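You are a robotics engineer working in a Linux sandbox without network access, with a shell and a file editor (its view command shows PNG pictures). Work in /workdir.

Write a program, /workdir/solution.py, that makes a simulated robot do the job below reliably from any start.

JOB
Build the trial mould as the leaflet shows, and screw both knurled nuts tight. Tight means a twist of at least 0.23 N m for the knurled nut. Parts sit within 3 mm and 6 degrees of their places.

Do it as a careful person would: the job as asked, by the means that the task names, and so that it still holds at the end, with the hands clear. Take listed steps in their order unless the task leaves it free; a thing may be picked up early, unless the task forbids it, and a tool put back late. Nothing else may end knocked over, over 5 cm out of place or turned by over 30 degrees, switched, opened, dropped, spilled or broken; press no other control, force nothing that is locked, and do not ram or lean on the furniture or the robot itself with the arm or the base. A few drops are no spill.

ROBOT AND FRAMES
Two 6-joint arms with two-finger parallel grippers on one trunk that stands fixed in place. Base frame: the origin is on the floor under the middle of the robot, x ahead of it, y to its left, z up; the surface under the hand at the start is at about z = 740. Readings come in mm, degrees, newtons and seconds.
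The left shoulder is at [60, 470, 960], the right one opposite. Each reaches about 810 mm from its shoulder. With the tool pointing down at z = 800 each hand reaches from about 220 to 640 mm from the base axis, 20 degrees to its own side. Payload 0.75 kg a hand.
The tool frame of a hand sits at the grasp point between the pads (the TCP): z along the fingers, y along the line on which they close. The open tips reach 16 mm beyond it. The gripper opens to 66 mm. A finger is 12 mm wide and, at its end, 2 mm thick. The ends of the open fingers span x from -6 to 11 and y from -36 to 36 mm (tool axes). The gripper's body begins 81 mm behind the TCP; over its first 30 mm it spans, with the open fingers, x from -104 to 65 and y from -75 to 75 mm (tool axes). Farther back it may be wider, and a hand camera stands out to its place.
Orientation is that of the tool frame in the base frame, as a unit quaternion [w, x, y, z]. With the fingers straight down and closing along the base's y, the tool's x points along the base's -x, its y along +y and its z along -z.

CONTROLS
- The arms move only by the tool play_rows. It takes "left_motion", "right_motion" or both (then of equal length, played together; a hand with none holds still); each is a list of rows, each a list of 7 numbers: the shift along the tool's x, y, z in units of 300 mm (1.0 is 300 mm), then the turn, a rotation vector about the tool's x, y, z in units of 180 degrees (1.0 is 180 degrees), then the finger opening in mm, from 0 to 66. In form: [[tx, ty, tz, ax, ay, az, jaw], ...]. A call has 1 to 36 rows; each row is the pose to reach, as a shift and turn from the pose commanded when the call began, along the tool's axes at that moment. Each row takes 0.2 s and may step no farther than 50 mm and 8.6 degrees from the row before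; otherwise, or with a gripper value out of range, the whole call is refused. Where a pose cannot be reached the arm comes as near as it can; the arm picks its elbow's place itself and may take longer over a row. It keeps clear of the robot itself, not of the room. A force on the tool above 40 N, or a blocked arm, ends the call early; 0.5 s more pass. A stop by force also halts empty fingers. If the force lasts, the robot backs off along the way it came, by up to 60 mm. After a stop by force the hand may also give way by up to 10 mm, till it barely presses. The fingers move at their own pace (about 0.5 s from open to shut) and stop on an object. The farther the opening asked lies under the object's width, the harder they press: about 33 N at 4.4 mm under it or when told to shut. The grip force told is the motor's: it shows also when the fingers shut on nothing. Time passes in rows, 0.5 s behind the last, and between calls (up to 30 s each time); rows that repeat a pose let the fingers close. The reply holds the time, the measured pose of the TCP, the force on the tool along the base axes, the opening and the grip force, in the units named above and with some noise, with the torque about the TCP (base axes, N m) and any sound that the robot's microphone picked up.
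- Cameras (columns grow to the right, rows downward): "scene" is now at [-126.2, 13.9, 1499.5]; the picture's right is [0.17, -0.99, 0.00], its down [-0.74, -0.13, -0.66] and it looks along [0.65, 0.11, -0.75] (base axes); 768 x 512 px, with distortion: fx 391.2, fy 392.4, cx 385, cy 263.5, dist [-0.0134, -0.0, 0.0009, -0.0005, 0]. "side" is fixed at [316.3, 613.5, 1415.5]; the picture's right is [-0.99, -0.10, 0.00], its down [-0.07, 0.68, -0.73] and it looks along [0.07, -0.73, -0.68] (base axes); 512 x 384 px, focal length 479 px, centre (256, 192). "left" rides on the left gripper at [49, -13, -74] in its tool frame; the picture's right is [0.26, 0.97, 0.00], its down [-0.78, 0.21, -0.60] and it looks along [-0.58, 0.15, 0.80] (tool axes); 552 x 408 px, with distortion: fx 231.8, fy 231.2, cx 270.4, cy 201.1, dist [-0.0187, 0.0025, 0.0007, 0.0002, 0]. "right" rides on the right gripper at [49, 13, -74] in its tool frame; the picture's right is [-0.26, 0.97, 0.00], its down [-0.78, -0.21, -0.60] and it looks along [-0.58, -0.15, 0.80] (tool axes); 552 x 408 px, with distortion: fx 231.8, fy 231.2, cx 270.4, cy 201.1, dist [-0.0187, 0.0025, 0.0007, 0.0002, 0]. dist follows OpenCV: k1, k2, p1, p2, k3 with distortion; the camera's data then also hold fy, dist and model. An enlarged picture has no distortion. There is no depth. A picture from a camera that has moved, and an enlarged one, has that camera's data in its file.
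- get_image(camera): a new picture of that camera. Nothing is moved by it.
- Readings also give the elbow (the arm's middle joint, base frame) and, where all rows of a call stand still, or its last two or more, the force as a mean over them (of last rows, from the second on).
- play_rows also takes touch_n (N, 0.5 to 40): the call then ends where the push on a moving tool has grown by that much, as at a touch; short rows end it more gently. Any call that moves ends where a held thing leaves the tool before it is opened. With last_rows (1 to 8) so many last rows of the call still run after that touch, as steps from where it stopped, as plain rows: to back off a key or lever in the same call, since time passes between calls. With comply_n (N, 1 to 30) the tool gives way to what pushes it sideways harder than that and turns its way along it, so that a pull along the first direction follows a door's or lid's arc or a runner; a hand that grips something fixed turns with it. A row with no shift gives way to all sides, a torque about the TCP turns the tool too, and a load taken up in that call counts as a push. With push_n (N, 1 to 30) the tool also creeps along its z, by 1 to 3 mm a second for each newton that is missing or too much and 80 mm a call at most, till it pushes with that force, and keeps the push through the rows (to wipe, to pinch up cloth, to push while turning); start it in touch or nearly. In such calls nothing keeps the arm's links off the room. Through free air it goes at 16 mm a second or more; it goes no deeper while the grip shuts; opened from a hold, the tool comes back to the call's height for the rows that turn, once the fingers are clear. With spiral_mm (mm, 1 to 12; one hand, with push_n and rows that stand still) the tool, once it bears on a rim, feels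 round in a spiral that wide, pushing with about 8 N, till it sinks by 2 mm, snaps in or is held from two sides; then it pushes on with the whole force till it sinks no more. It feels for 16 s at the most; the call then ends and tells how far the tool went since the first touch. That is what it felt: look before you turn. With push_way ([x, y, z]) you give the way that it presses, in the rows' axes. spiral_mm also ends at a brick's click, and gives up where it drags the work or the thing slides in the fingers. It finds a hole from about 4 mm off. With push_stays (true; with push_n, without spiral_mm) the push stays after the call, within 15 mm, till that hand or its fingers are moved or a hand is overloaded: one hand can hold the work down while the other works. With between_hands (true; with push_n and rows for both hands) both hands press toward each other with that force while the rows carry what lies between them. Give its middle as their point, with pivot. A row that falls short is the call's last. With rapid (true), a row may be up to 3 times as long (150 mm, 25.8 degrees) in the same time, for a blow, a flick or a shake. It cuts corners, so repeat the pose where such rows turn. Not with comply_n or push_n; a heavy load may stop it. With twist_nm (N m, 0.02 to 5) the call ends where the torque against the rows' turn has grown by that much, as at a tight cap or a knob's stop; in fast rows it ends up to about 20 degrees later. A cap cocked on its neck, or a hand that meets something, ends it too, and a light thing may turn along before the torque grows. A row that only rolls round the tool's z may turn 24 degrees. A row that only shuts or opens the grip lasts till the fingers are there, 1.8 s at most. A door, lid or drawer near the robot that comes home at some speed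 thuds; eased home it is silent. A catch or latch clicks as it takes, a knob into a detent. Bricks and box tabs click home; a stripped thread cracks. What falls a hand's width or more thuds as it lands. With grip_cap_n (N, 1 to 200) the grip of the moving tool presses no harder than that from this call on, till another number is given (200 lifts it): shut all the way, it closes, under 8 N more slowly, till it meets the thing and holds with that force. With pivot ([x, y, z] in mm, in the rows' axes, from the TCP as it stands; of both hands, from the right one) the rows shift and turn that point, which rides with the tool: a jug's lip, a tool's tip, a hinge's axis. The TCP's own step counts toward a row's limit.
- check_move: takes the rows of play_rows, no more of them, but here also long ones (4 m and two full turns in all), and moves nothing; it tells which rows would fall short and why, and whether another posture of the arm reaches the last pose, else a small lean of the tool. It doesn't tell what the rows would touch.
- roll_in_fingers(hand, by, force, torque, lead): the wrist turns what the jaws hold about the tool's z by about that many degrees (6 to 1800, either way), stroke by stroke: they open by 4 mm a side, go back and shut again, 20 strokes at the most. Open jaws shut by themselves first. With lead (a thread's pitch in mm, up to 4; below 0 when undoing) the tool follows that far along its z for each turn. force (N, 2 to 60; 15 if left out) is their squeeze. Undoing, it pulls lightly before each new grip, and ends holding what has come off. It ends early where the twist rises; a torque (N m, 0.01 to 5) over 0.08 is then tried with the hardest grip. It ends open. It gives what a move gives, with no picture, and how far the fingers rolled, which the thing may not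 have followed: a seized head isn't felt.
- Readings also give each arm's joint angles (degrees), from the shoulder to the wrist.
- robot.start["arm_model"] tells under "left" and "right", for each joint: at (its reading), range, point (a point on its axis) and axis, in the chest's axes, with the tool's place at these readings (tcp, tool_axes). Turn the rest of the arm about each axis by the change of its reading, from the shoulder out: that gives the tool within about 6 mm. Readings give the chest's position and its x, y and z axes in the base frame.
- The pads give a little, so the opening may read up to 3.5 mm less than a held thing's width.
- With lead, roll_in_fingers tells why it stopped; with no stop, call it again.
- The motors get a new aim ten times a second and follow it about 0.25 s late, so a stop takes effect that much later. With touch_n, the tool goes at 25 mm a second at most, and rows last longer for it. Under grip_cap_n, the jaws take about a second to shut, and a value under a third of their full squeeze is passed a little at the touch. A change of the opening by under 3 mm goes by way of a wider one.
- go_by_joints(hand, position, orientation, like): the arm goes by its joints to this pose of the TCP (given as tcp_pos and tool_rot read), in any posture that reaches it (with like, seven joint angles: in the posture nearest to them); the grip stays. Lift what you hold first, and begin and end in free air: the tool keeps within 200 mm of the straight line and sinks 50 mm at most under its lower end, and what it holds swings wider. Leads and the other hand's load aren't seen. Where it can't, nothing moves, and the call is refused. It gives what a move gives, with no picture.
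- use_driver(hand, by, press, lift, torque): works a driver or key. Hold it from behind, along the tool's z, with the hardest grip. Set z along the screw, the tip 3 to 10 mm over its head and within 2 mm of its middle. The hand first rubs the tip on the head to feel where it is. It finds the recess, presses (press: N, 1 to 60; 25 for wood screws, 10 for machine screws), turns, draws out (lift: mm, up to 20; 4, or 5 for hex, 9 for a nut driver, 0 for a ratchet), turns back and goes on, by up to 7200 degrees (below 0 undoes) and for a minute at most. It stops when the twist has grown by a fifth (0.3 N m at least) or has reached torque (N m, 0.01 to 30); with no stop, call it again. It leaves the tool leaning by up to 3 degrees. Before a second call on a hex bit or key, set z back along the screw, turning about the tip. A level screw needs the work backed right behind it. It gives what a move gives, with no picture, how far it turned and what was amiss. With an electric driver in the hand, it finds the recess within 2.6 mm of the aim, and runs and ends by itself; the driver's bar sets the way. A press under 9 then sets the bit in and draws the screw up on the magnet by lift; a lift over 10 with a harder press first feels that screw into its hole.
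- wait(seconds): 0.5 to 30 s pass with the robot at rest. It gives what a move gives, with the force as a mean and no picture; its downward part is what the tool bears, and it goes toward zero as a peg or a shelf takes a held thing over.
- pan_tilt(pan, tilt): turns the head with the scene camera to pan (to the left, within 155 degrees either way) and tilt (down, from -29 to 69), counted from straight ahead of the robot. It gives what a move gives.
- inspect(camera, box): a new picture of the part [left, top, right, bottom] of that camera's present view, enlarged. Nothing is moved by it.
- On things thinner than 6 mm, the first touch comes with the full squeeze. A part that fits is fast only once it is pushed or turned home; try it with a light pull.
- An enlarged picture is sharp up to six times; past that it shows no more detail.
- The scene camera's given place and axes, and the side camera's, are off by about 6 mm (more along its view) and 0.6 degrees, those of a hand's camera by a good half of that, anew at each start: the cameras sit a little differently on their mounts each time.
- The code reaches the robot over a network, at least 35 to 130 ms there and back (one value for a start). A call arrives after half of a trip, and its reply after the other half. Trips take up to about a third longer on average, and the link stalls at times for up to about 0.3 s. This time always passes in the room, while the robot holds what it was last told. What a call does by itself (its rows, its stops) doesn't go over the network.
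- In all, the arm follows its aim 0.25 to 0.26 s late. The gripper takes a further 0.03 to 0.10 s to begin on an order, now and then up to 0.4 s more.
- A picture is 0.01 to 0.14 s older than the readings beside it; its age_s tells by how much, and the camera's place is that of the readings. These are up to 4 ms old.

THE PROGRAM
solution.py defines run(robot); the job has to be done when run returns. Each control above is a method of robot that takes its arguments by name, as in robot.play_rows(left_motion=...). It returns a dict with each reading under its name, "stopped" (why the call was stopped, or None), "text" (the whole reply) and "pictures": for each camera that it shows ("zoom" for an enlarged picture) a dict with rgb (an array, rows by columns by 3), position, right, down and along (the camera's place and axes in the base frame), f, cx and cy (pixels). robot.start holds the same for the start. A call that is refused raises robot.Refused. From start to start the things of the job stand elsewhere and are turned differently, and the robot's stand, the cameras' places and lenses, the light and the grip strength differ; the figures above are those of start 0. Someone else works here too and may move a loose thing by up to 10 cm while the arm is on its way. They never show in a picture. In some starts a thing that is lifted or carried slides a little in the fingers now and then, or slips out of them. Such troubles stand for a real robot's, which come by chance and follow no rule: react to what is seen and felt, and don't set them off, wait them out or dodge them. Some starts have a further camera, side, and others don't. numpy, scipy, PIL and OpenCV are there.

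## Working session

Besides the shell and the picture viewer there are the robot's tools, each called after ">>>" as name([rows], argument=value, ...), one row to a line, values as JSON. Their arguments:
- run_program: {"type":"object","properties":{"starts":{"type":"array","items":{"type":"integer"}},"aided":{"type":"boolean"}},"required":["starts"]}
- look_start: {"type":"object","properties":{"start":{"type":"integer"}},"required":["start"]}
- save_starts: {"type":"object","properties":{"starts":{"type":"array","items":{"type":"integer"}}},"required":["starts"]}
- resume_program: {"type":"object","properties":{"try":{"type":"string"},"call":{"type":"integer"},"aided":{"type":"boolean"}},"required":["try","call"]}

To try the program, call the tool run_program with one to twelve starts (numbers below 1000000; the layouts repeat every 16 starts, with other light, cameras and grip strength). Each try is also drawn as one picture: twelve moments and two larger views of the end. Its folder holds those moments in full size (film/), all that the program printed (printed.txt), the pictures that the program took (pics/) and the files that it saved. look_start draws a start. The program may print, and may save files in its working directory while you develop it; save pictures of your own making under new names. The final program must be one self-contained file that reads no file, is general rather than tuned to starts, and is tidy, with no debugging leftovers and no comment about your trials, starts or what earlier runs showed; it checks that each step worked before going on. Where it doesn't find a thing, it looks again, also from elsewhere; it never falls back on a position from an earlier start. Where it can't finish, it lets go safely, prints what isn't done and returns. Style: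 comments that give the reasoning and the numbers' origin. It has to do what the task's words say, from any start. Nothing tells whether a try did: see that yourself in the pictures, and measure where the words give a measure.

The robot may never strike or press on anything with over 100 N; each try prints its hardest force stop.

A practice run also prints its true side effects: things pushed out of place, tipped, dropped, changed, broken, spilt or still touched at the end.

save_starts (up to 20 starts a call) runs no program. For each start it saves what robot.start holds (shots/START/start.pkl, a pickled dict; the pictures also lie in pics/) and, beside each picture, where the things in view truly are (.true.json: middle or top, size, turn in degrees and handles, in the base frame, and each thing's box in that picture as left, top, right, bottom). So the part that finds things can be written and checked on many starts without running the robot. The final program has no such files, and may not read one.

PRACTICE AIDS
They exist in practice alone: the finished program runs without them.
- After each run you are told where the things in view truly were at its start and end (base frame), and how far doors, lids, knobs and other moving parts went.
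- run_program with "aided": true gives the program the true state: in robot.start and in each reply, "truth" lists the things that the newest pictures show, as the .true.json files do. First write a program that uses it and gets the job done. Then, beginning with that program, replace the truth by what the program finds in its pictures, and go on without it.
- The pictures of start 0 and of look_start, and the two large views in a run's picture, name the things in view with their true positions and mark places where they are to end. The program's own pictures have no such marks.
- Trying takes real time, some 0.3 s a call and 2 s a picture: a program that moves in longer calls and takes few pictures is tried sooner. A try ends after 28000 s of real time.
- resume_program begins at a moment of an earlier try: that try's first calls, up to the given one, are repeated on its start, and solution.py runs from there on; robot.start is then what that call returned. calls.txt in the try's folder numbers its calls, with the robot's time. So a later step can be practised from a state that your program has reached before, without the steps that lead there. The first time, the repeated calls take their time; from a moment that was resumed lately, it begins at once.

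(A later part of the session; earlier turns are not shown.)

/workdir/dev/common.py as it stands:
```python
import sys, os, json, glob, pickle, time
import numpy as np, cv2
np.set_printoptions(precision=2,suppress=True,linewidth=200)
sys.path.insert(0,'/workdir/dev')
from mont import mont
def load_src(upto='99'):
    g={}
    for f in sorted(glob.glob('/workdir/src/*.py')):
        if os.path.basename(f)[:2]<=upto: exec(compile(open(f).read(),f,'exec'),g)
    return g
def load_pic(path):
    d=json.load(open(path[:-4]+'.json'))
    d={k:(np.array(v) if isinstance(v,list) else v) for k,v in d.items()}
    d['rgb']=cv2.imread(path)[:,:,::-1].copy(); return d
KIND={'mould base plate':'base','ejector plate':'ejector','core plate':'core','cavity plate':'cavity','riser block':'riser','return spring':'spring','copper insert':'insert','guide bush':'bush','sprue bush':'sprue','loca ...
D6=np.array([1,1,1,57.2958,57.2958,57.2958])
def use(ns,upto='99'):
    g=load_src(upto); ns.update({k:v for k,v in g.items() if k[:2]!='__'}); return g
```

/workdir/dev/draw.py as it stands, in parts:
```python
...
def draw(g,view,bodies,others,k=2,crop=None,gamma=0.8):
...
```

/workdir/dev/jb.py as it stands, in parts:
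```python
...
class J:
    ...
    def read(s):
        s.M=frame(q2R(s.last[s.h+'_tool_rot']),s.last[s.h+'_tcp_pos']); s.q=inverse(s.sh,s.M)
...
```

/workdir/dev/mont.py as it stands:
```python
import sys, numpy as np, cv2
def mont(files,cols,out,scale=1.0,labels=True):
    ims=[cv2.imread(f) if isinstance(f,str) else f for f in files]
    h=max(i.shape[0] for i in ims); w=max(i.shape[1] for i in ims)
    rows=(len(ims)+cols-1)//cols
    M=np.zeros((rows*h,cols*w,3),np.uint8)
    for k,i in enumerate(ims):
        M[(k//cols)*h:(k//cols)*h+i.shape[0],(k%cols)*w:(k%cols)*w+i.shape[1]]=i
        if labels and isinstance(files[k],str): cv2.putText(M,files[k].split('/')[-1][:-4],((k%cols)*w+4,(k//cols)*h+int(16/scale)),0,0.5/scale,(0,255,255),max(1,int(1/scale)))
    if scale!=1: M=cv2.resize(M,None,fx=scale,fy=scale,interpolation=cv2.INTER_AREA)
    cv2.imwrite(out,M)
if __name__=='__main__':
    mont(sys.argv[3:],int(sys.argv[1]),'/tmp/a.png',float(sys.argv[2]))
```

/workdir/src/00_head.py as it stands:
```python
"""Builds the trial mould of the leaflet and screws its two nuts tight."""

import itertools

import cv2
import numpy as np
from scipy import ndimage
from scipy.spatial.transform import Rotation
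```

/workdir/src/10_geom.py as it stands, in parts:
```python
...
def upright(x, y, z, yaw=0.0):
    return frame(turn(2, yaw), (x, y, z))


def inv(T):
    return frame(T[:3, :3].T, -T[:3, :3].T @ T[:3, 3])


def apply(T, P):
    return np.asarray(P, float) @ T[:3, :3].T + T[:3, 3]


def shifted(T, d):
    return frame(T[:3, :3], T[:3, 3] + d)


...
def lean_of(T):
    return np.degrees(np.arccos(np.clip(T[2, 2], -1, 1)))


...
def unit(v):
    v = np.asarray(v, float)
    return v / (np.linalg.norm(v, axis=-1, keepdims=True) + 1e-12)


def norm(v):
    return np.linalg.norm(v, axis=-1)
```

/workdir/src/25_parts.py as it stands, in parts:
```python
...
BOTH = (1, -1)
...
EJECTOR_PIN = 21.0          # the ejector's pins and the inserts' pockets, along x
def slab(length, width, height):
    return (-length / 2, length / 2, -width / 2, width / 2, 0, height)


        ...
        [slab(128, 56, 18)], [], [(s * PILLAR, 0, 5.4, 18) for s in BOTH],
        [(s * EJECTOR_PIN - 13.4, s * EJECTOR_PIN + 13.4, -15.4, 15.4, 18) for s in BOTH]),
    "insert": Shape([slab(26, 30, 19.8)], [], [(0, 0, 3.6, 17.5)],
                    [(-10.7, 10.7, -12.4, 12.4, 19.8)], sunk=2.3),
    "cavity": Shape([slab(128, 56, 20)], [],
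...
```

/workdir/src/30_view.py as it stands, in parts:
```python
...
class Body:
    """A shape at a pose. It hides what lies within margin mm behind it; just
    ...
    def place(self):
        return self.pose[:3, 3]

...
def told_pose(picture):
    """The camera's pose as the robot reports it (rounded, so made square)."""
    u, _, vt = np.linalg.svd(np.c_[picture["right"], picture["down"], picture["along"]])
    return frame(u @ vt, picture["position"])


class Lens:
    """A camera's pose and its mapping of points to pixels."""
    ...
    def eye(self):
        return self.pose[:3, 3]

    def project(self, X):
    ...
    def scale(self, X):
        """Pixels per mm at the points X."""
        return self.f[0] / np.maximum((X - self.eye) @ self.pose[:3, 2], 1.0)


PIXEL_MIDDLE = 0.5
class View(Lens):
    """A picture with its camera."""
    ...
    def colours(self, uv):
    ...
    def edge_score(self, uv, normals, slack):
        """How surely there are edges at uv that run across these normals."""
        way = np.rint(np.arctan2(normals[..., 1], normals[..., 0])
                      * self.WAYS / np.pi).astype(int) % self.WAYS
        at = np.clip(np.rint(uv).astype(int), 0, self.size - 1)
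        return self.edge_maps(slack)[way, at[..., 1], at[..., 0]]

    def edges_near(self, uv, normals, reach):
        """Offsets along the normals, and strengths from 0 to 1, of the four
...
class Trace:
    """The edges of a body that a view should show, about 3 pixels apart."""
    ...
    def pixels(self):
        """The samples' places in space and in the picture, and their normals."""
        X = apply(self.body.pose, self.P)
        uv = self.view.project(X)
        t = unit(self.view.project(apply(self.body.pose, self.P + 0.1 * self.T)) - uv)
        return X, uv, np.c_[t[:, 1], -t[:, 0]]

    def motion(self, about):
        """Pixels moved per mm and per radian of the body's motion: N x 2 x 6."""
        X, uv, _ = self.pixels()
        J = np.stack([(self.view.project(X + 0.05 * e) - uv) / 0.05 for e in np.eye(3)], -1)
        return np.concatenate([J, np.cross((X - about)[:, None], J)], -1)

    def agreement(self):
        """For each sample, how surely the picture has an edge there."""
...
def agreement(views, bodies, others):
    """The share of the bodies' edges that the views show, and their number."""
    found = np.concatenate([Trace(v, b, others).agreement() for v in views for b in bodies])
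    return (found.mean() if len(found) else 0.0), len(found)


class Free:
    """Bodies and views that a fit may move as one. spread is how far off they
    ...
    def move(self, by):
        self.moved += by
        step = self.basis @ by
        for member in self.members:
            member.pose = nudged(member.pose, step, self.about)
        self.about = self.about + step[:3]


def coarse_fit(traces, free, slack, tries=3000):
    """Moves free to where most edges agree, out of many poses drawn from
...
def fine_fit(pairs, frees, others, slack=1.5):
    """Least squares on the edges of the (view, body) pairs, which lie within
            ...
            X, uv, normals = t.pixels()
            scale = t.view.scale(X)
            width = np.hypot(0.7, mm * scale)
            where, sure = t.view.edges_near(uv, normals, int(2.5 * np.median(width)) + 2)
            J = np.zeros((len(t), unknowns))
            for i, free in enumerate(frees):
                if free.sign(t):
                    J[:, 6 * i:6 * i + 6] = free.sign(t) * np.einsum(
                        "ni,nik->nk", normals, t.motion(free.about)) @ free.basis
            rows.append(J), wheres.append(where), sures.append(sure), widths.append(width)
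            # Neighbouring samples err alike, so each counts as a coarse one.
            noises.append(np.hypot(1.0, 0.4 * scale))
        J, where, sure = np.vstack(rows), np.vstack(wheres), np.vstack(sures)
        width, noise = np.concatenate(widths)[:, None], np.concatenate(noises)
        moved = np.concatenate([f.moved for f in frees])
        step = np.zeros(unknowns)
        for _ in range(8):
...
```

```bash
cd /workdir; cat > /tmp/v.py <<'E'
import sys; sys.path.insert(0,'/workdir/dev')
from common import *
use(globals())
o=pickle.load(open(f'runs/011_start4/out.pkl','rb'))
def ray(L,uv):
    d=np.r_[(np.array(uv)-L.centre)/L.f,1]; return L.pose[:3,:3]@d
def tri(L,a,b,w):
    # point a on -y finger, b on +y finger (mirror)
    d1=ray(L,a); d2=ray(L,b)*[1,-1,1]; e1=L.eye+[0,w/2,0]; e1=e1*[1,-1,1]; d1=d1*[1,-1,1]; d2=d2*[1,-1,1]; e2=L.eye-[0,w/2,0]
    t=np.linalg.lstsq(np.c_[d1,-d2],e2-e1,rcond=None)[0]; return e1+t[0]*d1,e2+t[1]*d2
T=o['hand'][0][1]; L=Lens(o['zoom','left'],inv(T)@told_pose(o['zoom','left']))
for a,b in(((91,149),(659,290)),((88,228),(627,352)),((78,145),(672,292))): print(tri(L,np.array(a)/1.5,np.array(b)/1.5,66))
T=o['hand'][4][1]; L=Lens(o['zoom','right'],inv(T)@told_pose(o['zoom','right']))
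for a,b in(((958-828,279),(1540-828,137)),((994-828,347),(1544-828,220))): print(tri(L,np.array(a)/1.5,np.array(b)/1.5,66))
T=o['hand'][1][1]; L=Lens(o['hand'][1][3],inv(T)@told_pose(o['hand'][1][3]))
for a,b in(((320,837-616),(463,872-616)),((165,1175-616),(503,1203-616)),((168,1203-616),(480,1205-616)),((60,1078-616),(668,1148-616)),((165,915-616),(620,1012-616)),((200,1000-616),(560,1050-616))): print(tri(L,np.array(a)/1.5,np.array(b)/1.5,40))
mont([f'runs/004_start0/grip{i}.png' for i in range(3)],3,'/tmp/a.png',0.6)
E
python /tmp/v.py
```

```text
(array([-20.33,  19.33,  66.06]), array([-20.85,  19.32,  65.81]))
(array([-35.51,  19.2 ,  65.9 ]), array([-35.63,  19.2 ,  65.82]))
(array([-19.16,  20.88,  63.97]), array([-19.62,  20.87,  63.75]))
(array([ 4.75,  2.58, 19.79]), array([ 4.92,  2.58, 19.87]))
(array([-5.73,  2.43, 19.54]), array([-5.47,  2.43, 19.69]))
(array([-22.42,  14.21,  72.4 ]), array([-22.62,  14.21,  72.3 ]))
(array([-59.6 ,  23.19, -45.17]), array([-59.51,  23.19, -44.84]))
(array([-73.85,  23.37, -47.04]), array([-72.98,  22.44, -42.15]))
(array([ -1.43,  24.06, -52.11]), array([ -1.2 ,  24.05, -51.58]))
(array([  6.46,  23.33, -28.26]), array([  5.16,  23.23, -29.4 ]))
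(array([-10.08,  17.67, -31.53]), array([ -9.11,  17.56, -30.13]))
```

View /tmp/a.png

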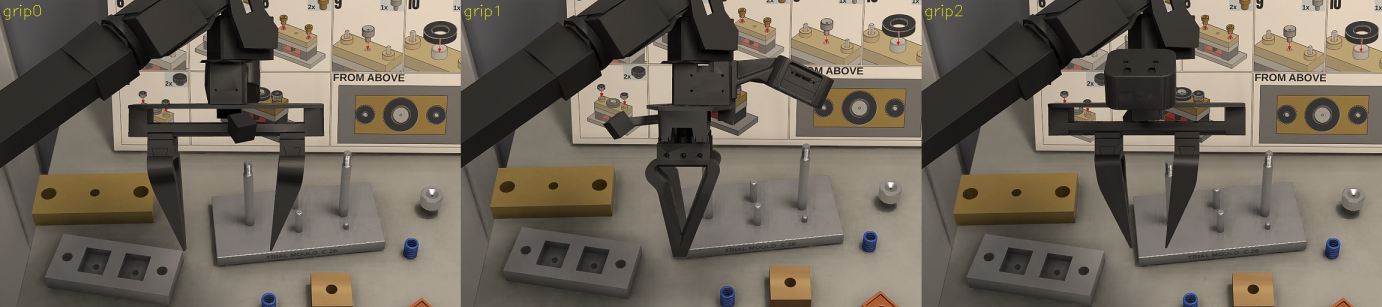

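```bash
cd /workdir; cat > src/20_shape.py <<'E'


# --------------------------------------------------------------------------
# Shapes: solids that hide things, and the edges that a camera sees of them
# --------------------------------------------------------------------------

def rectangle(x0, x1, y0, y1, z):
    return np.array([(x0, y0, z), (x1, y0, z), (x1, y1, z), (x0, y1, z)], float)


def box(x0, x1, y0, y1, z0, z1):
    return np.vstack([rectangle(x0, x1, y0, y1, z0), rectangle(x0, x1, y0, y1, z1)])


def circle(x, y, r, z, n):
    a = np.arange(n) * 2 * np.pi / n
    return np.c_[x + r * np.cos(a), y + r * np.sin(a), np.full(n, z)]


class Shape:
    """Blocks (two rectangles, joined) and turned pieces (x, y, [(r, z), ...]
    from the bottom up), with further edges: circles (x, y, r, z) and
    rectangles. The top sunk mm of a block hide nothing.
    """

    SPACING = 0.5                       # mm between the samples of an edge

    def __init__(self, blocks=(), turned=(), circles=(), rectangles=(), sunk=0.0):
        lines, circles, cylinders = [], list(circles), []
        self.barrels, self.planes, self.solids = [], [], list(blocks)
        for corners in [b[i:i + 4] for b in blocks for i in (0, 4)] + list(rectangles):
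            lines += zip(corners, np.roll(corners, 1, 0))
        for corners in blocks:
            lines += zip(corners[:4], corners[4:])
            lowered = corners - np.repeat([[0, 0, 0], [0, 0, sunk]], 4, 0)
            self.planes.append(np.unique(ConvexHull(lowered).equations.round(6), axis=0))
        for x, y, profile in turned:
            circles += [(x, y, r, z) for r, z in profile]
            for (r0, z0), (r1, z1) in zip(profile, profile[1:]):
                if z1 > z0:
                    cylinders.append((x, y, min(r0, r1), z0, z1))
                    self.solids.append(np.vstack([circle(x, y, r0, z0, 16),
                                                  circle(x, y, r1, z1, 16)]))
                if r0 == r1:
                    self.barrels.append((x, y, r0, z0, z1))
        edges = [self._line(*ends) for ends in lines] + [self._circle(*c) for c in circles]
        self.cylinders = np.array(cylinders, float).reshape(-1, 5)
        self.points = np.vstack([p for p, _ in edges])
        self.tangents = np.vstack([t for _, t in edges])
        self.corners = np.vstack(self.solids)
        self.low, self.high = self.corners.min(0), self.corners.max(0)
        self.middle = (self.low + self.high) / 2
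        self.radius = norm(self.corners - self.middle).max()

    def _line(self, a, b):
        a, b = np.array(a, float), np.array(b, float)
        n = max(2, int(norm(b - a) / self.SPACING))
        s = (np.arange(n) + 0.5) / n
        return a + s[:, None] * (b - a), np.tile(unit(b - a), (n, 1))

    def _circle(self, x, y, r, z):
        points = circle(x, y, r, z, max(24, int(2 * np.pi * r / self.SPACING)))
        return points, np.cross([0, 0, 1], points - (x, y, z)) / r

    def edges(self, eye):
        """Edge samples and their tangents, with the cylinders' outlines as
        they are seen from eye."""
        edges = [(self.points, self.tangents)]
        for x, y, r, z0, z1 in self.barrels:
            d = np.hypot(eye[0] - x, eye[1] - y)
            if d > 1.05 * r:
                towards = np.arctan2(eye[1] - y, eye[0] - x)
                for a in towards + np.array([1, -1]) * np.arccos(r / d):
                    p = (x + r * np.cos(a), y + r * np.sin(a))
                    edges.append(self._line(p + (z0,), p + (z1,)))
        return np.vstack([p for p, _ in edges]), np.vstack([t for _, t in edges])

    def hides(self, P, eye, grow):
        """Which of the points P lie behind a solid grown by so many mm."""
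        D = eye - P
        D = np.where(np.abs(D) < 1e-9, 1e-9, D)
        hidden = np.zeros(len(P), bool)
        for planes in self.planes:
            rate = D @ planes[:, :3].T + 1e-9
            cross = (grow - planes[:, 3] - P @ planes[:, :3].T) / rate
            hidden |= np.where(rate < 0, cross, 0).max(1) < np.where(rate > 0, cross, 1).min(1)
        for x, y, r, z0, z1 in self.cylinders:
            Q = P[:, :2] - (x, y)
            dd = (D[:, :2] ** 2).sum(1)
            mid = -(Q * D[:, :2]).sum(1) / dd
            half = mid ** 2 - ((Q ** 2).sum(1) - (r + grow) ** 2) / dd
            half = np.sqrt(np.maximum(half, 0))
            a, b = (z0 - grow - P[:, 2]) / D[:, 2], (z1 + grow - P[:, 2]) / D[:, 2]
            enter = np.maximum(mid - half, np.minimum(a, b))
            leave = np.minimum(mid + half, np.maximum(a, b))
            hidden |= np.maximum(enter, 0) < np.minimum(leave, 1)
        return hidden
E
python - <<'E'
import re
s=open('/workdir/src/25_parts.py').read()
s=s.replace("    return (-length / 2, length / 2, -width / 2, width / 2, 0, height)","    return box(-length / 2, length / 2, -width / 2, width / 2, 0, height)")
s=s.replace("[(s * EJECTOR_PIN - 13.4, s * EJECTOR_PIN + 13.4, -15.4, 15.4, 18) for s in BOTH]","[rectangle(-13.4, 13.4, -15.4, 15.4, 18) + (s * EJECTOR_PIN, 0, 0) for s in BOTH]")
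s=s.replace("[(-10.7, 10.7, -12.4, 12.4, 19.8)]","[rectangle(-10.7, 10.7, -12.4, 12.4, 19.8)]")
open('/workdir/src/25_parts.py','w').write(s)
s=open('/workdir/src/00_head.py').read()
s=s.replace("from scipy.spatial.transform","from scipy.spatial import ConvexHull\nfrom scipy.spatial.transform")
open('/workdir/src/00_head.py','w').write(s)
E
cat > dev/fingers.py <<'E'
import sys; sys.path.insert(0,'/workdir/dev')
from common import *
g=use(globals()); from draw import draw
from scipy.optimize import least_squares
p=np.array([-6,6,0,2, -18.5,17,0,17, 16.]) # tip x0 x1 y0 y1; root(z=-24) x0 x1 y0 y1; tip z
def shape(p,s):
    b=np.vstack([rectangle(p[4],p[5],p[6],p[7],-24),rectangle(p[0],p[1],p[2],p[3],p[8])])*[1,s,1]
    return Shape([b])
groups=[]
for s in range(12):
    o=pickle.load(open(f'runs/011_start{s}/out.pkl','rb'))
    for hand in('left','right'):
        H=[h for h in o['hand'] if h[0]==hand]
        M=inv(H[0][1])@told_pose(H[0][3])
        M[:3,3]=[48.5,-12.9 if hand=='left' else 12.9,-74.1]
        views=[(View(h[3],M),h[2]) for h in H[:3]]+[(View(o['zoom',hand],M),H[0][2])]
        groups.append((s,hand,M,views,Free([v for v,_ in views],M[:3,3],np.array([3,3,3,.35,.35,.35]))))
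def bodies(S,w): return [Body(S[s],upright(0,s*w/2,0)) for s in BOTH]
for it in range(7):
    S={s:shape(p,s) for s in BOTH}
    A=[];b=[]
    n=len(p); N=n+6*len(groups)
    H=np.zeros((N,N)); G=np.zeros(N); res=[]
    for gi,(s,hand,M,views,free) in enumerate(groups):
        pairs=[(v,f) for v,w in views for f in bodies(S,w)]
        if it<1: coarse_fit([Trace(v,f,[]) for v,f in pairs[:6]],free,1,1000)
        fine_fit(pairs,[free],[],1.5 if it<3 else 0.6)
        for v,f in pairs:
            t=Trace(v,f,[]); keep=t.P[:,2]>-22
            t.P,t.T=t.P[keep],t.T[keep]
            X,uv,nm=t.pixels(); sc=v.scale(X)
            where,sure=v.edges_near(uv,nm,int((2.5 if it<3 else 1)*sc.mean())+2)
            ch=sure*np.exp(-.5*(where/((1.2 if it<3 else 0.4)*sc[:,None]))**2); k=ch.argmax(1); w=ch.max(1); d=where[np.arange(len(k)),k]
            Jm=np.einsum('ni,nik->nk',nm,t.motion(free.about))
            sg=1 if f.shape is S[1] else -1
            P=t.P*[1,sg,1]; a=(P[:,2]+24)/(p[8]+24)
            x0=p[4]+a*(p[0]-p[4]); x1=p[5]+a*(p[1]-p[5]); y0=p[6]+a*(p[2]-p[6]); y1=p[7]+a*(p[3]-p[7])
            u=(P[:,0]-x0)/(x1-x0); vv=(P[:,1]-y0)/(y1-y0)
            J=np.zeros((len(P),N)); jx,jy,jz=Jm[:,0],Jm[:,1]*sg,Jm[:,2]
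            J[:,:n]=np.c_[jx*a*(1-u),jx*a*u,jy*a*(1-vv),jy*a*vv,jx*(1-a)*(1-u),jx*(1-a)*u,jy*(1-a)*(1-vv),jy*(1-a)*vv,jz*a]
            J[:,n+6*gi:n+6*gi+6]=-Jm@free.basis
            W=w/np.hypot(1,.3*sc)**2
            H+=(J.T*W)@J; G+=(J.T*W)@d; res.append((d/sc)[w>.5])
        sl=slice(n+6*gi,n+6*gi+6); H[sl,sl]+=np.eye(6); G[sl]-=free.moved
    H[:n,:n]+=np.eye(n)*0.05
    st=np.linalg.solve(H,G); p+=st[:n]
    for gi,gr in enumerate(groups): gr[4].move(st[n+6*gi:n+6*gi+6])
    print(p,np.concatenate(res).std(),np.sqrt(np.diag(np.linalg.inv(H))[:n]))
Mv=np.array([gr[4].moved*[3,3,3,.35,.35,.35] for gr in groups]); print(Mv[:8]); print(Mv.mean(0),Mv.std(0))
S={s:shape(p,s) for s in BOTH}
mont([draw(g,v,bodies(S,w),[],1,gamma=.5) for gr in (groups[8],groups[3]) for v,w in gr[3][1:]],3,'/tmp/a.png')
E
python dev/fingers.py
```

```text
[ -3.12   7.67   0.42   1.46 -16.33  17.92   0.83  15.38  16.56] 0.5622943179519971 [0.6  0.6  0.03 0.05 0.63 0.62 0.04 0.25 0.61]
[ -2.58   7.73   0.35   0.39 -16.28  17.69   1.97  15.76  17.51] 0.5275495042461974 [0.6  0.6  0.03 0.05 0.63 0.61 0.04 0.23 0.61]
[ -2.81   7.81   0.12  -0.03 -16.25  16.95   3.03  16.68  17.32] 0.4881392143737872 [0.6  0.6  0.02 0.02 0.63 0.61 0.04 0.24 0.61]
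[ -2.75   7.95   0.04  -0.01 -16.57  15.63   3.7   20.    17.26] 0.1842155349329938 [0.6  0.6  0.02 0.02 0.63 0.61 0.06 0.27 0.61]
[ -2.68   7.95   0.02   0.02 -16.92  15.36   3.94  20.77  17.31] 0.12246023018849371 [0.6  0.6  0.02 0.02 0.63 0.61 0.06 0.3  0.61]
[ -2.66   7.94   0.02   0.03 -17.03  15.31   3.99  20.9   17.32] 0.11088132017730794 [0.6  0.6  0.02 0.02 0.63 0.6  0.06 0.31 0.61]
[ -2.65   7.93   0.02   0.03 -17.05  15.3    4.    20.91  17.33] 0.10958155066981122 [0.6  0.6  0.02 0.02 0.63 0.6  0.07 0.32 0.61]
[[-3.5   0.67  5.06  0.07 -0.03 -0.25]
 [ 5.51  2.93 -2.5   0.29 -0.18 -0.04]
 [ 5.01 -3.1  -3.19 -0.29 -0.06 -0.38]
 [-0.34  3.83  0.25 -0.02 -0.06  0.31]
 [-4.47  0.45  2.81  0.26  0.5   0.09]
 [ 1.79 -3.7  -2.39 -0.16  0.05 -0.13]
 [ 3.82 -1.69 -5.52 -0.25  0.38 -0.57]
 [-1.69 -2.1   3.37 -0.28 -0.28  0.  ]]
[ 0.    0.58 -0.   -0.02  0.06 -0.01] [2.99 2.35 3.52 0.2  0.25 0.25]
```

View /tmp/a.png

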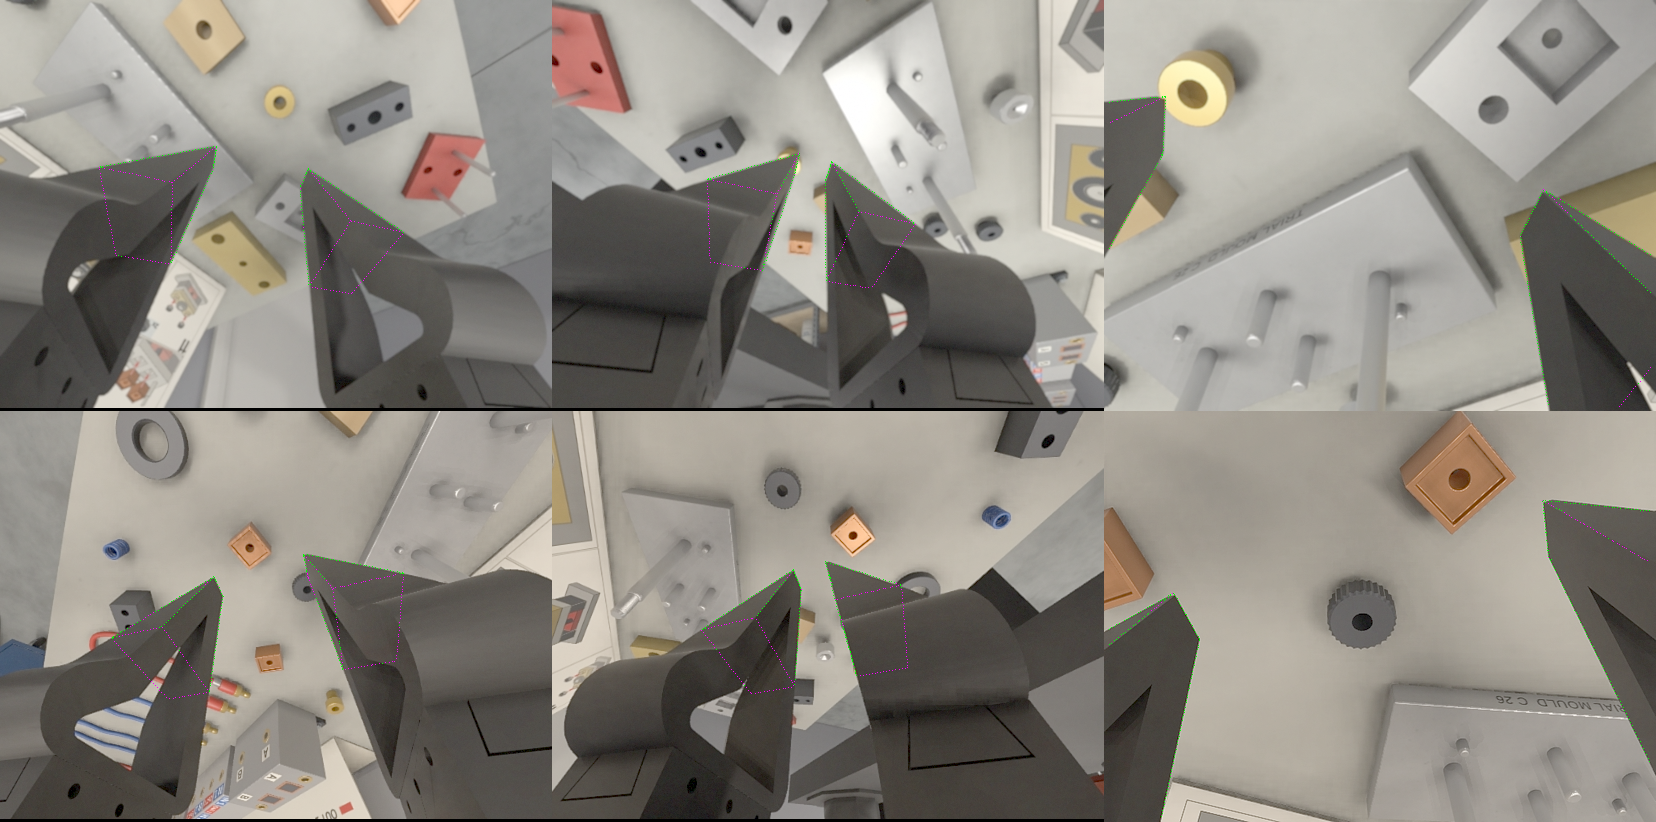

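```bash
cd /workdir
cat > dev/truth.py <<'E'
import sys; sys.path.insert(0,'/workdir/dev')
from common import *
def truth_bodies(g,truth):
    out=[]
    for t in truth:
        if t['name'] in KIND:
            b=g['Body'](g['SHAPES'][KIND[t['name']]],g['upright'](t['centre'][0],t['centre'][1],740 if t['foot_top_z'][0]<742 else t['foot_top_z'][0],t['yaw'])); b.kind=KIND[t['name']]; out.append(b)
    return out
E
cat > /tmp/v.py <<'E'
import sys; sys.path.insert(0,'/workdir/dev')
from common import *
from truth import *
g=use(globals()); from draw import draw
def silhouette(view, body):
    m=np.zeros(view.size[::-1],np.uint8)
    for c in body.shape.solids:
        cv2.fillConvexPoly(m,cv2.convexHull(np.rint(view.project(apply(body.pose,c))).astype(np.int32)),1)
    return m>0
C={}; AG={}
for s in range(12):
    o=pickle.load(open(f'runs/011_start{s}/out.pkl','rb'))
    V=[View(p,told_pose(p)) for p in o['tiles']]
    B=truth_bodies(g,o['truth'])
    f=Free(V,V[0].eye,np.array([5,5,5,.5,.5,.5]))
    coarse_fit([Trace(v,b,B) for v in V for b in B],f,1)
    fr=[f]+[Free([b],b.place,np.array([.4,.4,.01,.01,.01,.5])) for b in B]
    fine_fit([(v,b) for v in V for b in B],fr,B)
    print(s,f.moved*[5,5,5,.5,.5,.5],end=' ')
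    v=V[1]; uv=v.project([[x,y,740] for x in range(380,600,3) for y in range(-200,30,3)]); tab=np.median(v.colours(uv),0); print(tab)
    for b in B:
        v=V[int(b.place[1]<0)]; m=silhouette(v,b); c=np.log((v.smooth[m]+3)/(tab+3))
        F=np.c_[c.mean(1),c[:,0]-c[:,1],c[:,1]-c[:,2]]
        C.setdefault(b.kind,[]).append(np.percentile(F,[15,50,85],axis=0).T.ravel())
        AG.setdefault(b.kind,[]).append(agreement([v],[b],B))
for k in C:
    c=np.array(C[k]); a=np.array(AG[k]); print(f'{k:8}',c.mean(0),c.std(0)[1::3],'agree',a[:,0].min().round(2),a.mean(0))
E
python /tmp/v.py
```

```text
0 [ 3.36  1.02 -3.87 -0.05  0.09 -0.37] [144.36 135.04 123.85]
1 [-3.26  5.2   0.82  0.23  0.21 -0.36] [137.38 129.54 115.28]
2 [ 1.3   2.51  2.81 -0.48  0.1   0.09] [126.86 122.15 114.17]
3 [-1.62 -3.08 -0.23  0.18  0.67  0.31] [149.5  135.79 117.85]
4 [ 5.    3.75  1.32 -0.57 -0.16 -0.82] [163.05 148.67 138.13]
5 [ 2.68 -0.77  7.73 -0.06 -0.25 -0.33] [118.55 116.27 103.64]
6 [-2.63  2.88  9.04 -0.51  0.79  0.36] [161.64 153.63 142.26]
7 [-3.05 -0.64  0.19 -0.25  0.12  0.01] [121.14 112.23 104.03]
8 [ 8.03 -0.92  0.89 -0.02  0.71  0.01] [89.36 88.14 86.28]
9 [ 7.13 -0.69 -4.26 -0.02  0.46  0.59] [130.18 129.16 124.01]
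10 [  8.96  -0.27 -12.    -0.75  -0.44   0.23] [113.12 106.15  96.19]
11 [ 1.47 -6.59  1.9   0.22  0.05  0.86] [126.78 121.86 114.79]
base     [-0.38 -0.12 -0.05 -0.03 -0.02 -0.01 -0.05 -0.05 -0.03] [0.04 0.01 0.01] agree 0.55 [  0.62 494.5 ]
ejector  [-1.03 -0.77 -0.68  0.67  1.04  1.1   0.04  0.08  0.1 ] [0.1  0.03 0.01] agree 0.77 [  0.83 246.08]
core     [-0.62 -0.01  0.05 -0.03 -0.02 -0.01 -0.05 -0.05 -0.04] [0.07 0.01 0.01] agree 0.84 [  0.88 318.33]
cavity   [-0.84 -0.29 -0.23  0.13  0.15  0.16  0.47  0.51  0.53] [0.05 0.01 0.01] agree 0.86 [  0.9  242.42]
riser    [-1.41 -0.87 -0.76 -0.06 -0.04 -0.03 -0.11 -0.09 -0.03] [0.15 0.01 0.01] agree 0.79 [  0.86 148.71]
spring   [-1.06 -0.79 -0.41 -0.41 -0.31 -0.17 -0.67 -0.59 -0.37] [0.05 0.03 0.02] agree 0.72 [ 0.79 44.62]
insert   [-0.87 -0.47 -0.33  0.33  0.48  0.52  0.24  0.43  0.48] [0.11 0.01 0.03] agree 0.64 [  0.75 120.04]
bush     [-0.95 -0.4  -0.23  0.13  0.2   0.22  0.34  0.61  0.71] [0.09 0.01 0.02] agree 0.78 [ 0.86 68.5 ]
sprue    [-0.3  -0.14  0.01 -0.03 -0.02 -0.01 -0.05 -0.03 -0.01] [0.04 0.01 0.02] agree 0.53 [ 0.66 93.58]
ring     [-1.31 -0.74 -0.49 -0.05 -0.04 -0.01 -0.11 -0.1  -0.  ] [0.08 0.01 0.01] agree 0.8 [  0.84 125.17]
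nut      [-1.46 -0.81 -0.78 -0.06 -0.04 -0.02 -0.12 -0.1  -0.03] [0.07 0.01 0.01] agree 0.74 [ 0.82 63.62]
```

```bash
cd /workdir; cat > src/25_parts.py <<'E'


# --------------------------------------------------------------------------
# The parts. Sizes in mm, measured in enlarged pictures; each shape's origin is
# the middle of its underside.
# --------------------------------------------------------------------------

TABLE = 740.0
BOTH = (1, -1)
PILLAR = 50.0               # the pillars stand this far from the middle, along x
GUIDE_PIN = 16.0            # the springs' pins, along y
EJECTOR_PIN = 21.0          # the ejector's pins and the inserts' pockets, along x


def slab(length, width, height):
    return box(-length / 2, length / 2, -width / 2, width / 2, 0, height)


SHAPES = {
    "base": Shape(
        [slab(176, 84, 13)],
        [(s * PILLAR, 0, [(4.9, 13), (4.9, 93), (3.95, 94.5), (3.95, 108), (3, 109.5)])
         for s in BOTH]
        + [(0, s * GUIDE_PIN, [(3.9, 13), (3.9, 43), (2.9, 44)]) for s in BOTH]
        + [(s * PILLAR, -s * 19, [(2.8, 13), (2.8, 21)]) for s in BOTH]),
    "ejector": Shape(
        [slab(70, 50, 10)],
        [(s * EJECTOR_PIN, 0, [(2.5, 10), (2.5, 58), (1.7, 59)]) for s in BOTH],
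        [(0, s * GUIDE_PIN, 4.6, 10) for s in BOTH]),
    "spring": Shape([], [(0, 0, [(7.1, 0.6), (7.1, 18.2)])], [(0, 0, 4.9, 18.2)]),
    "riser": Shape([slab(26, 56, 32)], [],
                   [(0, 0, 5.6, 32)] + [(0, s * 19, 3.7, 32) for s in BOTH]),
    "core": Shape(
        [slab(128, 56, 18)], [], [(s * PILLAR, 0, 5.4, 18) for s in BOTH],
        [rectangle(-13.4, 13.4, -15.4, 15.4, 18) + (s * EJECTOR_PIN, 0, 0) for s in BOTH]),
    "insert": Shape([slab(26, 30, 19.8)], [], [(0, 0, 3.6, 17.5)],
                    [rectangle(-10.7, 10.7, -12.4, 12.4, 19.8)], sunk=2.3),
    "cavity": Shape([slab(128, 56, 20)], [],
                    [(s * PILLAR, 0, 8.3, 20) for s in BOTH] + [(0, 0, 5.3, 20)]),
    "bush": Shape([], [(0, 0, [(7.9, 0.6), (7.9, 15.8), (12, 15.8), (12, 25.6)])],
                  [(0, 0, 5.3, 26)]),
    "sprue": Shape([], [(0, 0, [(4.9, 0.6), (4.9, 16), (12, 16), (12, 29), (11, 30)])],
                   [(0, 0, 7, 30)]),
    "ring": Shape([], [(0, 0, [(25, 0), (25, 10.6)])], [(0, 0, 13.2, 10.6)]),
    "nut": Shape([], [(0, 0, [(8.3, 0), (8.3, 7), (13.8, 7), (13.8, 17)])],
                 [(0, 0, 4.2, 17)]),
    "block": Shape([slab(40, 40, 18)], [], [(0, 0, 5.5, 18)]),
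}

# Colours as logarithms of their ratio to the table's, which takes out light and
# colour cast: brightness, red over green, green over blue; then their spreads.
STEEL = np.array([[-0.1, -0.02, -0.05], [0.4, 0.035, 0.03]])
BLACK = np.array([[-1.0, -0.04, -0.09], [0.5, 0.08, 0.1]])
RED = np.array([[-0.8, 1.0, 0.08], [0.6, 0.35, 0.18]])
BLUE = np.array([[-0.75, -0.3, -0.55], [0.6, 0.2, 0.27]])
BRASS = np.array([[-0.45, 0.17, 0.56], [0.7, 0.07, 0.25]])
COPPER = np.array([[-0.5, 0.46, 0.42], [0.7, 0.14, 0.2]])
TAN = np.array([[-0.25, 0.24, 0.36], [0.6, 0.08, 0.14]])

# For each kind: its name, how many there are, its colour, and the turn after
# which it looks the same again (0 for round things).
Kind = collections.namedtuple("Kind", "name count colour period")
KINDS = {
    "cavity": Kind("cavity plate", 1, BRASS, 180),
    "core": Kind("core plate", 1, STEEL, 180),
    "base": Kind("base plate", 1, STEEL, 180),
    "ejector": Kind("ejector plate", 1, RED, 180),
    "riser": Kind("riser block", 2, BLACK, 180),
    "ring": Kind("locating ring", 1, BLACK, 0),
    "block": Kind("wooden block", 1, TAN, 90),
    "insert": Kind("copper insert", 2, COPPER, 180),
    "nut": Kind("knurled nut", 2, BLACK, 0),
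    "bush": Kind("guide bush", 2, BRASS, 0),
    "spring": Kind("return spring", 2, BLUE, 0),
    "sprue": Kind("sprue bush", 1, STEEL, 0),
}
E
sed -i 's/^import itertools/import collections\nimport itertools/' src/00_head.py
cat > src/35_find.py <<'E'


# --------------------------------------------------------------------------
# Finding the parts in the head's picture of the bench
# --------------------------------------------------------------------------

class Part(Body):
    """A thing on the bench. doubt is how far off its place may be (mm)."""

    def __init__(self, kind, pose):
        super().__init__(SHAPES[kind], pose)
        self.kind, self.name = kind, KINDS[kind].name
        self.doubt = 1.0

    def sliding(self, doubt=None):
        """The freedom of a thing that rests on something level."""
        mm = self.doubt if doubt is None else doubt
        is_round = KINDS[self.kind].period == 0 and lean_of(self.pose) % 180 < 1
        degrees = 0 if is_round else np.degrees(mm / self.shape.radius)
        return Free([self], self.middle, np.array([mm, mm, 0, 0, 0, degrees]))


def joined(left, right):
    """One picture from two overlapping enlargements of a camera's view."""
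    k = left["f"] / right["f"]
    dx, dy = left["cx"] - k * right["cx"], left["cy"] - k * right["cy"]
    rows, columns = left["rgb"].shape[:2]
    shift = np.array([[k, 0, dx], [0, k, dy]]) + [0, 0, (k - 1) * PIXEL_MIDDLE]
    rgb = cv2.warpAffine(right["rgb"], shift, (int(dx + k * columns), rows),
                         flags=cv2.INTER_CUBIC, borderMode=cv2.BORDER_REPLICATE)
    # Blended, so that the seam makes no edge.
    share = np.clip((columns - 2 - np.arange(columns)) / (columns - dx - 4), 0, 1)[:, None]
    rgb[:, :columns] = share * left["rgb"] + (1 - share) * rgb[:, :columns]
    return dict(left, rgb=rgb)


def disc(radius):
    return cv2.getStructuringElement(cv2.MORPH_ELLIPSE, (2 * int(radius) + 1,) * 2)


def silhouette(view, bodies, grow=0):
    mask = np.zeros(view.size[::-1], np.uint8)
    for body in bodies:
        for corners in body.shape.solids:
            uv = np.rint(view.project(apply(body.pose, corners))).astype(np.int32)
            cv2.fillConvexPoly(mask, cv2.convexHull(uv), 1)
    return (cv2.dilate(mask, disc(grow)) if grow else mask) > 0


class Overview(View):
    """The whole bench, about a pixel to the millimetre."""

    def __init__(self, picture, pose):
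        super().__init__(picture, pose)
        # Bare table is the largest even stretch in the middle of the picture.
        soft = np.log(cv2.GaussianBlur(self.smooth, (0, 0), 1.0) + 12)
        slope = np.hypot(cv2.Sobel(soft, cv2.CV_32F, 1, 0), cv2.Sobel(soft, cv2.CV_32F, 0, 1))
        even = cv2.erode((slope.max(2) < 8 * 0.008).astype(np.uint8), disc(2))
        _, labels = cv2.connectedComponents(even, connectivity=4)
        middle = self.project([(x, y, TABLE) for x in range(370, 600, 5)
                               for y in range(-200, 200, 5)])
        u, v = np.rint(middle[self.inside(middle)]).astype(int).T
        bare = labels == 1 + np.bincount(labels[v, u], minlength=2)[1:].argmax()
        self.bare = cv2.dilate(bare.astype(np.uint8), disc(4)) > 0
        table = np.median(self.smooth[v, u][bare[v, u]], 0)
        r, g, b = np.log((self.smooth + 3) / (table + 3)).transpose(2, 0, 1)
        self.tint = np.dstack([(r + g + b) / 3, r - g, g - b])

    def on_level(self, uv, z):
        ray = self.pose[:3, :3] @ np.r_[(uv - self.centre) / self.f, 1]
        return self.eye + ray * (z - self.eye[2]) / ray[2]

    def likeness(self, kind):
        mean, spread = KINDS[kind].colour.astype(np.float32)
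        return np.exp(-0.5 * (((self.tint - mean) / spread) ** 4).sum(2))

    def spots(self, kind, likeness, known, count):
        """Places of this kind's colour that have bare table around them."""
        size = SHAPES[kind].high - SHAPES[kind].low
        taken = silhouette(self, known, 3)
        score = cv2.GaussianBlur(likeness * ~taken, (0, 0), 0.3 * size[:2].min())
        around = cv2.blur((self.bare | taken).astype(np.float32), (int(size[0] + 60),) * 2)
        score *= np.clip(around / 0.3, 0, 1) ** 2
        for _ in range(count):
            _, best, _, uv = cv2.minMaxLoc(score)
            if best > 0.06:
                yield self.on_level(np.array(uv), TABLE + min(size[2], 20) / 2)
            cv2.circle(score, uv, int(0.35 * size[:2].sum()), 0, -1)

    def best_near(self, kind, spot, rest):
        """The part in this attitude, shifted and turned to where its edges fit."""
        shape = SHAPES[kind]
        period = KINDS[kind].period if lean_of(rest) % 180 < 1 else 360
        reach = 6 + 0.35 * shape.radius
        steps = np.arange(-reach, reach, max(1.5, reach / 14))
        shifts = np.array(list(itertools.product(steps, steps, [0])))
        found = []
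        for yaw in np.arange(0, max(period, 1), min(15, np.degrees(5 / shape.radius))):
            part = Part(kind, upright(spot[0], spot[1], TABLE, yaw) @ rest)
            trace = Trace(self, part, [])
            if len(trace) > 10:
                _, uv, normals = (a[::len(trace) // 120 + 1] for a in trace.pixels())
                moved = self.project(part.middle + shifts) - self.project(part.middle)
                score = self.edge_score(uv + moved[:, None], normals,
                                        1 + int(shape.radius > 30)).mean(1)
                part.pose = shifted(part.pose, shifts[score.argmax()])
                found.append((score.max(), part))
        return [part for _, part in sorted(found, key=lambda f: -f[0])[:2]]

    def merit(self, part, known, likeness):
        """From 0 to 1: edges where they should be, its colour inside them, and
        table or other parts around them."""
        edges, _ = agreement([self], [part], known)
        inside, taken = silhouette(self, [part]), silhouette(self, known, 4)
        band = silhouette(self, [part], 12) & ~silhouette(self, [part], 5)
        own = inside & ~taken
        if own.sum() < 0.4 * inside.sum() + 1:
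            return 0.0
        colour = min(1, likeness[own].mean() / 0.5)
        apart = 1 - likeness[band & ~taken].sum() / band.sum()
        return edges * colour * apart * min(1, (self.bare | taken)[band].mean() / 0.4)

    def find(self, kind, known, rests=(np.eye(4),), spots=4):
        """The best part of this kind that isn't known yet, and its merit."""
        likeness, best = self.likeness(kind), (0.0, None)
        for spot in self.spots(kind, likeness, known, spots):
            for rest in rests:
                for part in self.best_near(kind, spot, rest):
                    fine_fit([(self, part)], [part.sliding(3)], known, 2.0)
                    best = max(best, (self.merit(part, known, likeness), part),
                               key=lambda b: b[0])
            if best[0] > 0.72:
                break
        return best
E
cat > dev/t_find.py <<'E'
import sys; sys.path.insert(0,'/workdir/dev')
from common import *
from truth import *
g=use(globals()); from draw import draw
ims=[]
for d in sys.argv[1:]:
    o=pickle.load(open(d+'/out.pkl','rb')); t0=time.time()
    p=joined(*o['tiles']); v=Overview(p,told_pose(p)); known=[]; B=truth_bodies(g,o['truth']); s=''
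    for k,K in KINDS.items():
        for i in range(K.count):
            m,part=v.find(k,known)
            if part is None: s+=f' {k}:NONE'; continue
            known.append(part)
            e=min([norm(b.place-part.place) for b in B if b.kind==k],default=0)
            s+=f' {k[:3]}:{m:.2f}'+('!!%d'%e if e>22 else '')
    t1=time.time()
    s+='\n    next'+''.join(f' {k[:3]}:{v.find(k,known)[0]:.2f}' for k in KINDS)
    print(d[-7:],'%.1fs'%(t1-t0),s)
    im=draw(g,v,known,known,1); im[v.bare,0]=200; ims.append(im)
mont(ims[:6],2,'/tmp/a.png',0.7)
E
python dev/t_find.py runs/011_start*
```

```text
_start0 9.9s  cav:0.04!!291 cor:0.18!!274 bas:0.50 eje:0.11!!323 ris:0.58!!289 ris:0.51!!493 rin:0.85 blo:0.07 ins:0.74 ins:0.82 nut:0.27!!122 nut:0.21!!262 bus:0.88 bus:0.89 spr:0.79 spr:0.12!!371 spr:0.69
    next cav:0.10 cor:0.06 bas:0.03 eje:0.10 ris:0.66 rin:0.26 blo:0.03 ins:0.00 nut:0.33 bus:0.27 spr:0.11 spr:0.05
_start1 11.9s  cav:0.06!!221 cor:0.32 bas:0.16 eje:0.13 ris:0.31!!208 ris:0.41!!266 rin:0.23!!223 blo:0.09 ins:0.70 ins:0.69 nut:0.19!!259 nut:0.17!!185 bus:0.75 bus:0.15!!306 spr:0.78 spr:0.86 spr:0.06!!277
    next cav:0.35 cor:0.09 bas:0.07 eje:0.09 ris:0.78 rin:0.36 blo:0.20 ins:0.01 nut:0.18 bus:0.03 spr:0.14 spr:0.04
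start10 11.8s  cav:0.04!!243 cor:0.61 bas:0.37 eje:0.37 ris:0.09!!187 ris:0.56 rin:0.14!!344 blo:0.05 ins:0.80 ins:0.67 nut:0.06!!572 nut:0.10!!574 bus:0.77 bus:0.18!!441 spr:0.77 spr:0.84 spr:0.55
    next cav:0.35 cor:0.11 bas:0.08 eje:0.12 ris:0.21 rin:0.86 blo:0.11 ins:0.01 nut:0.00 bus:0.86 spr:0.16 spr:0.05
start11 11.1s  cav:0.03!!344 cor:0.08 bas:0.19!!58 eje:0.15 ris:0.08!!99 ris:0.10!!65 rin:0.03!!334 blo:0.46 ins:0.75 ins:0.84 nut:0.04!!201 nut:0.04!!197 bus:0.83 bus:0.01!!122 spr:0.82 spr:0.79 spr:0.73
    next cav:0.06 cor:0.06 bas:0.16 eje:0.12 ris:0.78 rin:0.05 blo:0.20 ins:0.00 nut:0.03 bus:0.01 spr:0.14 spr:0.08
_start2 10.9s  cav:0.29 cor:0.36 bas:0.14!!54 eje:0.71 ris:0.58 ris:0.07!!393 rin:0.10!!349 blo:0.31 ins:0.80 ins:0.64 nut:0.09!!542 nut:0.05!!194 bus:0.59 bus:0.02!!484 spr:0.84 spr:0.80 spr:0.13!!147
    next cav:0.03 cor:0.20 bas:0.15 eje:0.13 ris:0.14 rin:0.06 blo:0.00 ins:0.00 nut:0.04 bus:0.04 spr:0.20 spr:0.12
_start3 10.5s  cav:0.08!!235 cor:0.19!!279 bas:0.56 eje:0.11!!581 ris:0.07!!113 ris:0.10!!69 rin:0.03!!285 block:NONE ins:0.74 ins:0.50 nut:0.01!!275 nut:0.04!!199 bus:0.82 bus:0.90 spr:0.78 spr:0.81 spr:0.07!!327
    next cav:0.26 cor:0.27 bas:0.10 eje:0.12 ris:0.07 rin:0.04 blo:0.00 ins:0.00 nut:0.01 bus:0.03 spr:0.14 spr:0.12
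_start4 11.1s  cav:0.42 cor:0.50!!25 bas:0.19!!41 eje:0.84 ris:0.65 ris:0.14!!361 rin:0.22!!161 blo:0.41 ins:0.86 ins:0.85 nut:0.07!!461 nut:0.05!!477 bus:0.88 bus:0.87 spr:0.81 spr:0.75 spr:0.10!!144
    next cav:0.02 cor:0.22 bas:0.12 eje:0.15 ris:0.27 rin:0.81 blo:0.08 ins:0.01 nut:0.07 bus:0.11 spr:0.45 spr:0.14
_start5 10.2s  cav:0.15 cor:0.76 bas:0.10!!105 eje:0.79 ris:0.62 ris:0.07!!209 rin:0.02!!153 blo:0.21 ins:0.67 ins:0.23 nut:0.05!!138 nut:0.05!!126 bus:0.86 bus:0.80 spr:0.71 spr:0.15 spr:0.71
    next cav:0.06 cor:0.21 bas:0.33 eje:0.12 ris:0.10 rin:0.05 blo:0.17 ins:0.00 nut:0.05 bus:0.08 spr:0.11 spr:0.16
_start6 10.4s  cav:0.11 cor:0.40 bas:0.17 eje:0.28!!29 ris:0.17!!98 ris:0.14!!641 rin:0.09!!251 blo:0.82 ins:0.75 ins:0.70 nut:0.11!!378 nut:0.07!!488 bus:0.85 bus:0.09!!215 spr:0.74 spr:0.76 spr:0.74
    next cav:0.07 cor:0.14 bas:0.09 eje:0.11 ris:0.79 rin:0.04 blo:0.00 ins:0.01 nut:0.10 bus:0.06 spr:0.15 spr:0.08
_start7 11.8s  cav:0.08!!233 cor:0.28!!281 bas:0.66 eje:0.61 ris:0.32!!477 ris:0.17!!442 rin:0.03!!545 blo:0.00 ins:0.82 ins:0.72 nut:0.03!!286 nut:0.08!!588 bus:0.88 bus:0.26!!274 spr:0.17!!430 spr:0.15!!554 spr:0.67
    next cav:0.22 cor:0.12 bas:0.08 eje:0.11 ris:0.36 rin:0.02 blo:0.03 ins:0.00 nut:0.11 bus:0.10 spr:0.14 spr:0.06
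_start8 9.8s  cav:0.32 cor:0.29!!32 bas:0.13!!42 eje:0.79 ris:0.11!!219 ris:0.50!!186 rin:0.12!!337 blo:0.37 ins:0.79 ins:0.30 nut:0.10!!482 nut:0.09!!487 bus:0.74 bus:0.82 spr:0.80 spr:0.81 spr:0.48
    next cav:0.03 cor:0.13 bas:0.16 eje:0.10 ris:0.56 rin:0.19 blo:0.00 ins:0.00 nut:0.22 bus:0.20 spr:0.10 spr:0.11
_start9 9.5s  cav:0.79 cor:0.27 bas:0.12!!96 eje:0.44 ris:0.25!!327 ris:0.08!!480 rin:0.06!!397 blo:0.81 ins:0.73 ins:0.71 nut:0.04!!361 nut:0.06!!341 bus:0.88 bus:0.44 spr:0.76 spr:0.81 spr:0.13!!273
    next cav:0.06 cor:0.21 bas:0.19 eje:0.11 ris:0.13 rin:0.05 blo:0.00 ins:0.01 nut:0.04 bus:0.04 spr:0.19 spr:0.17
```

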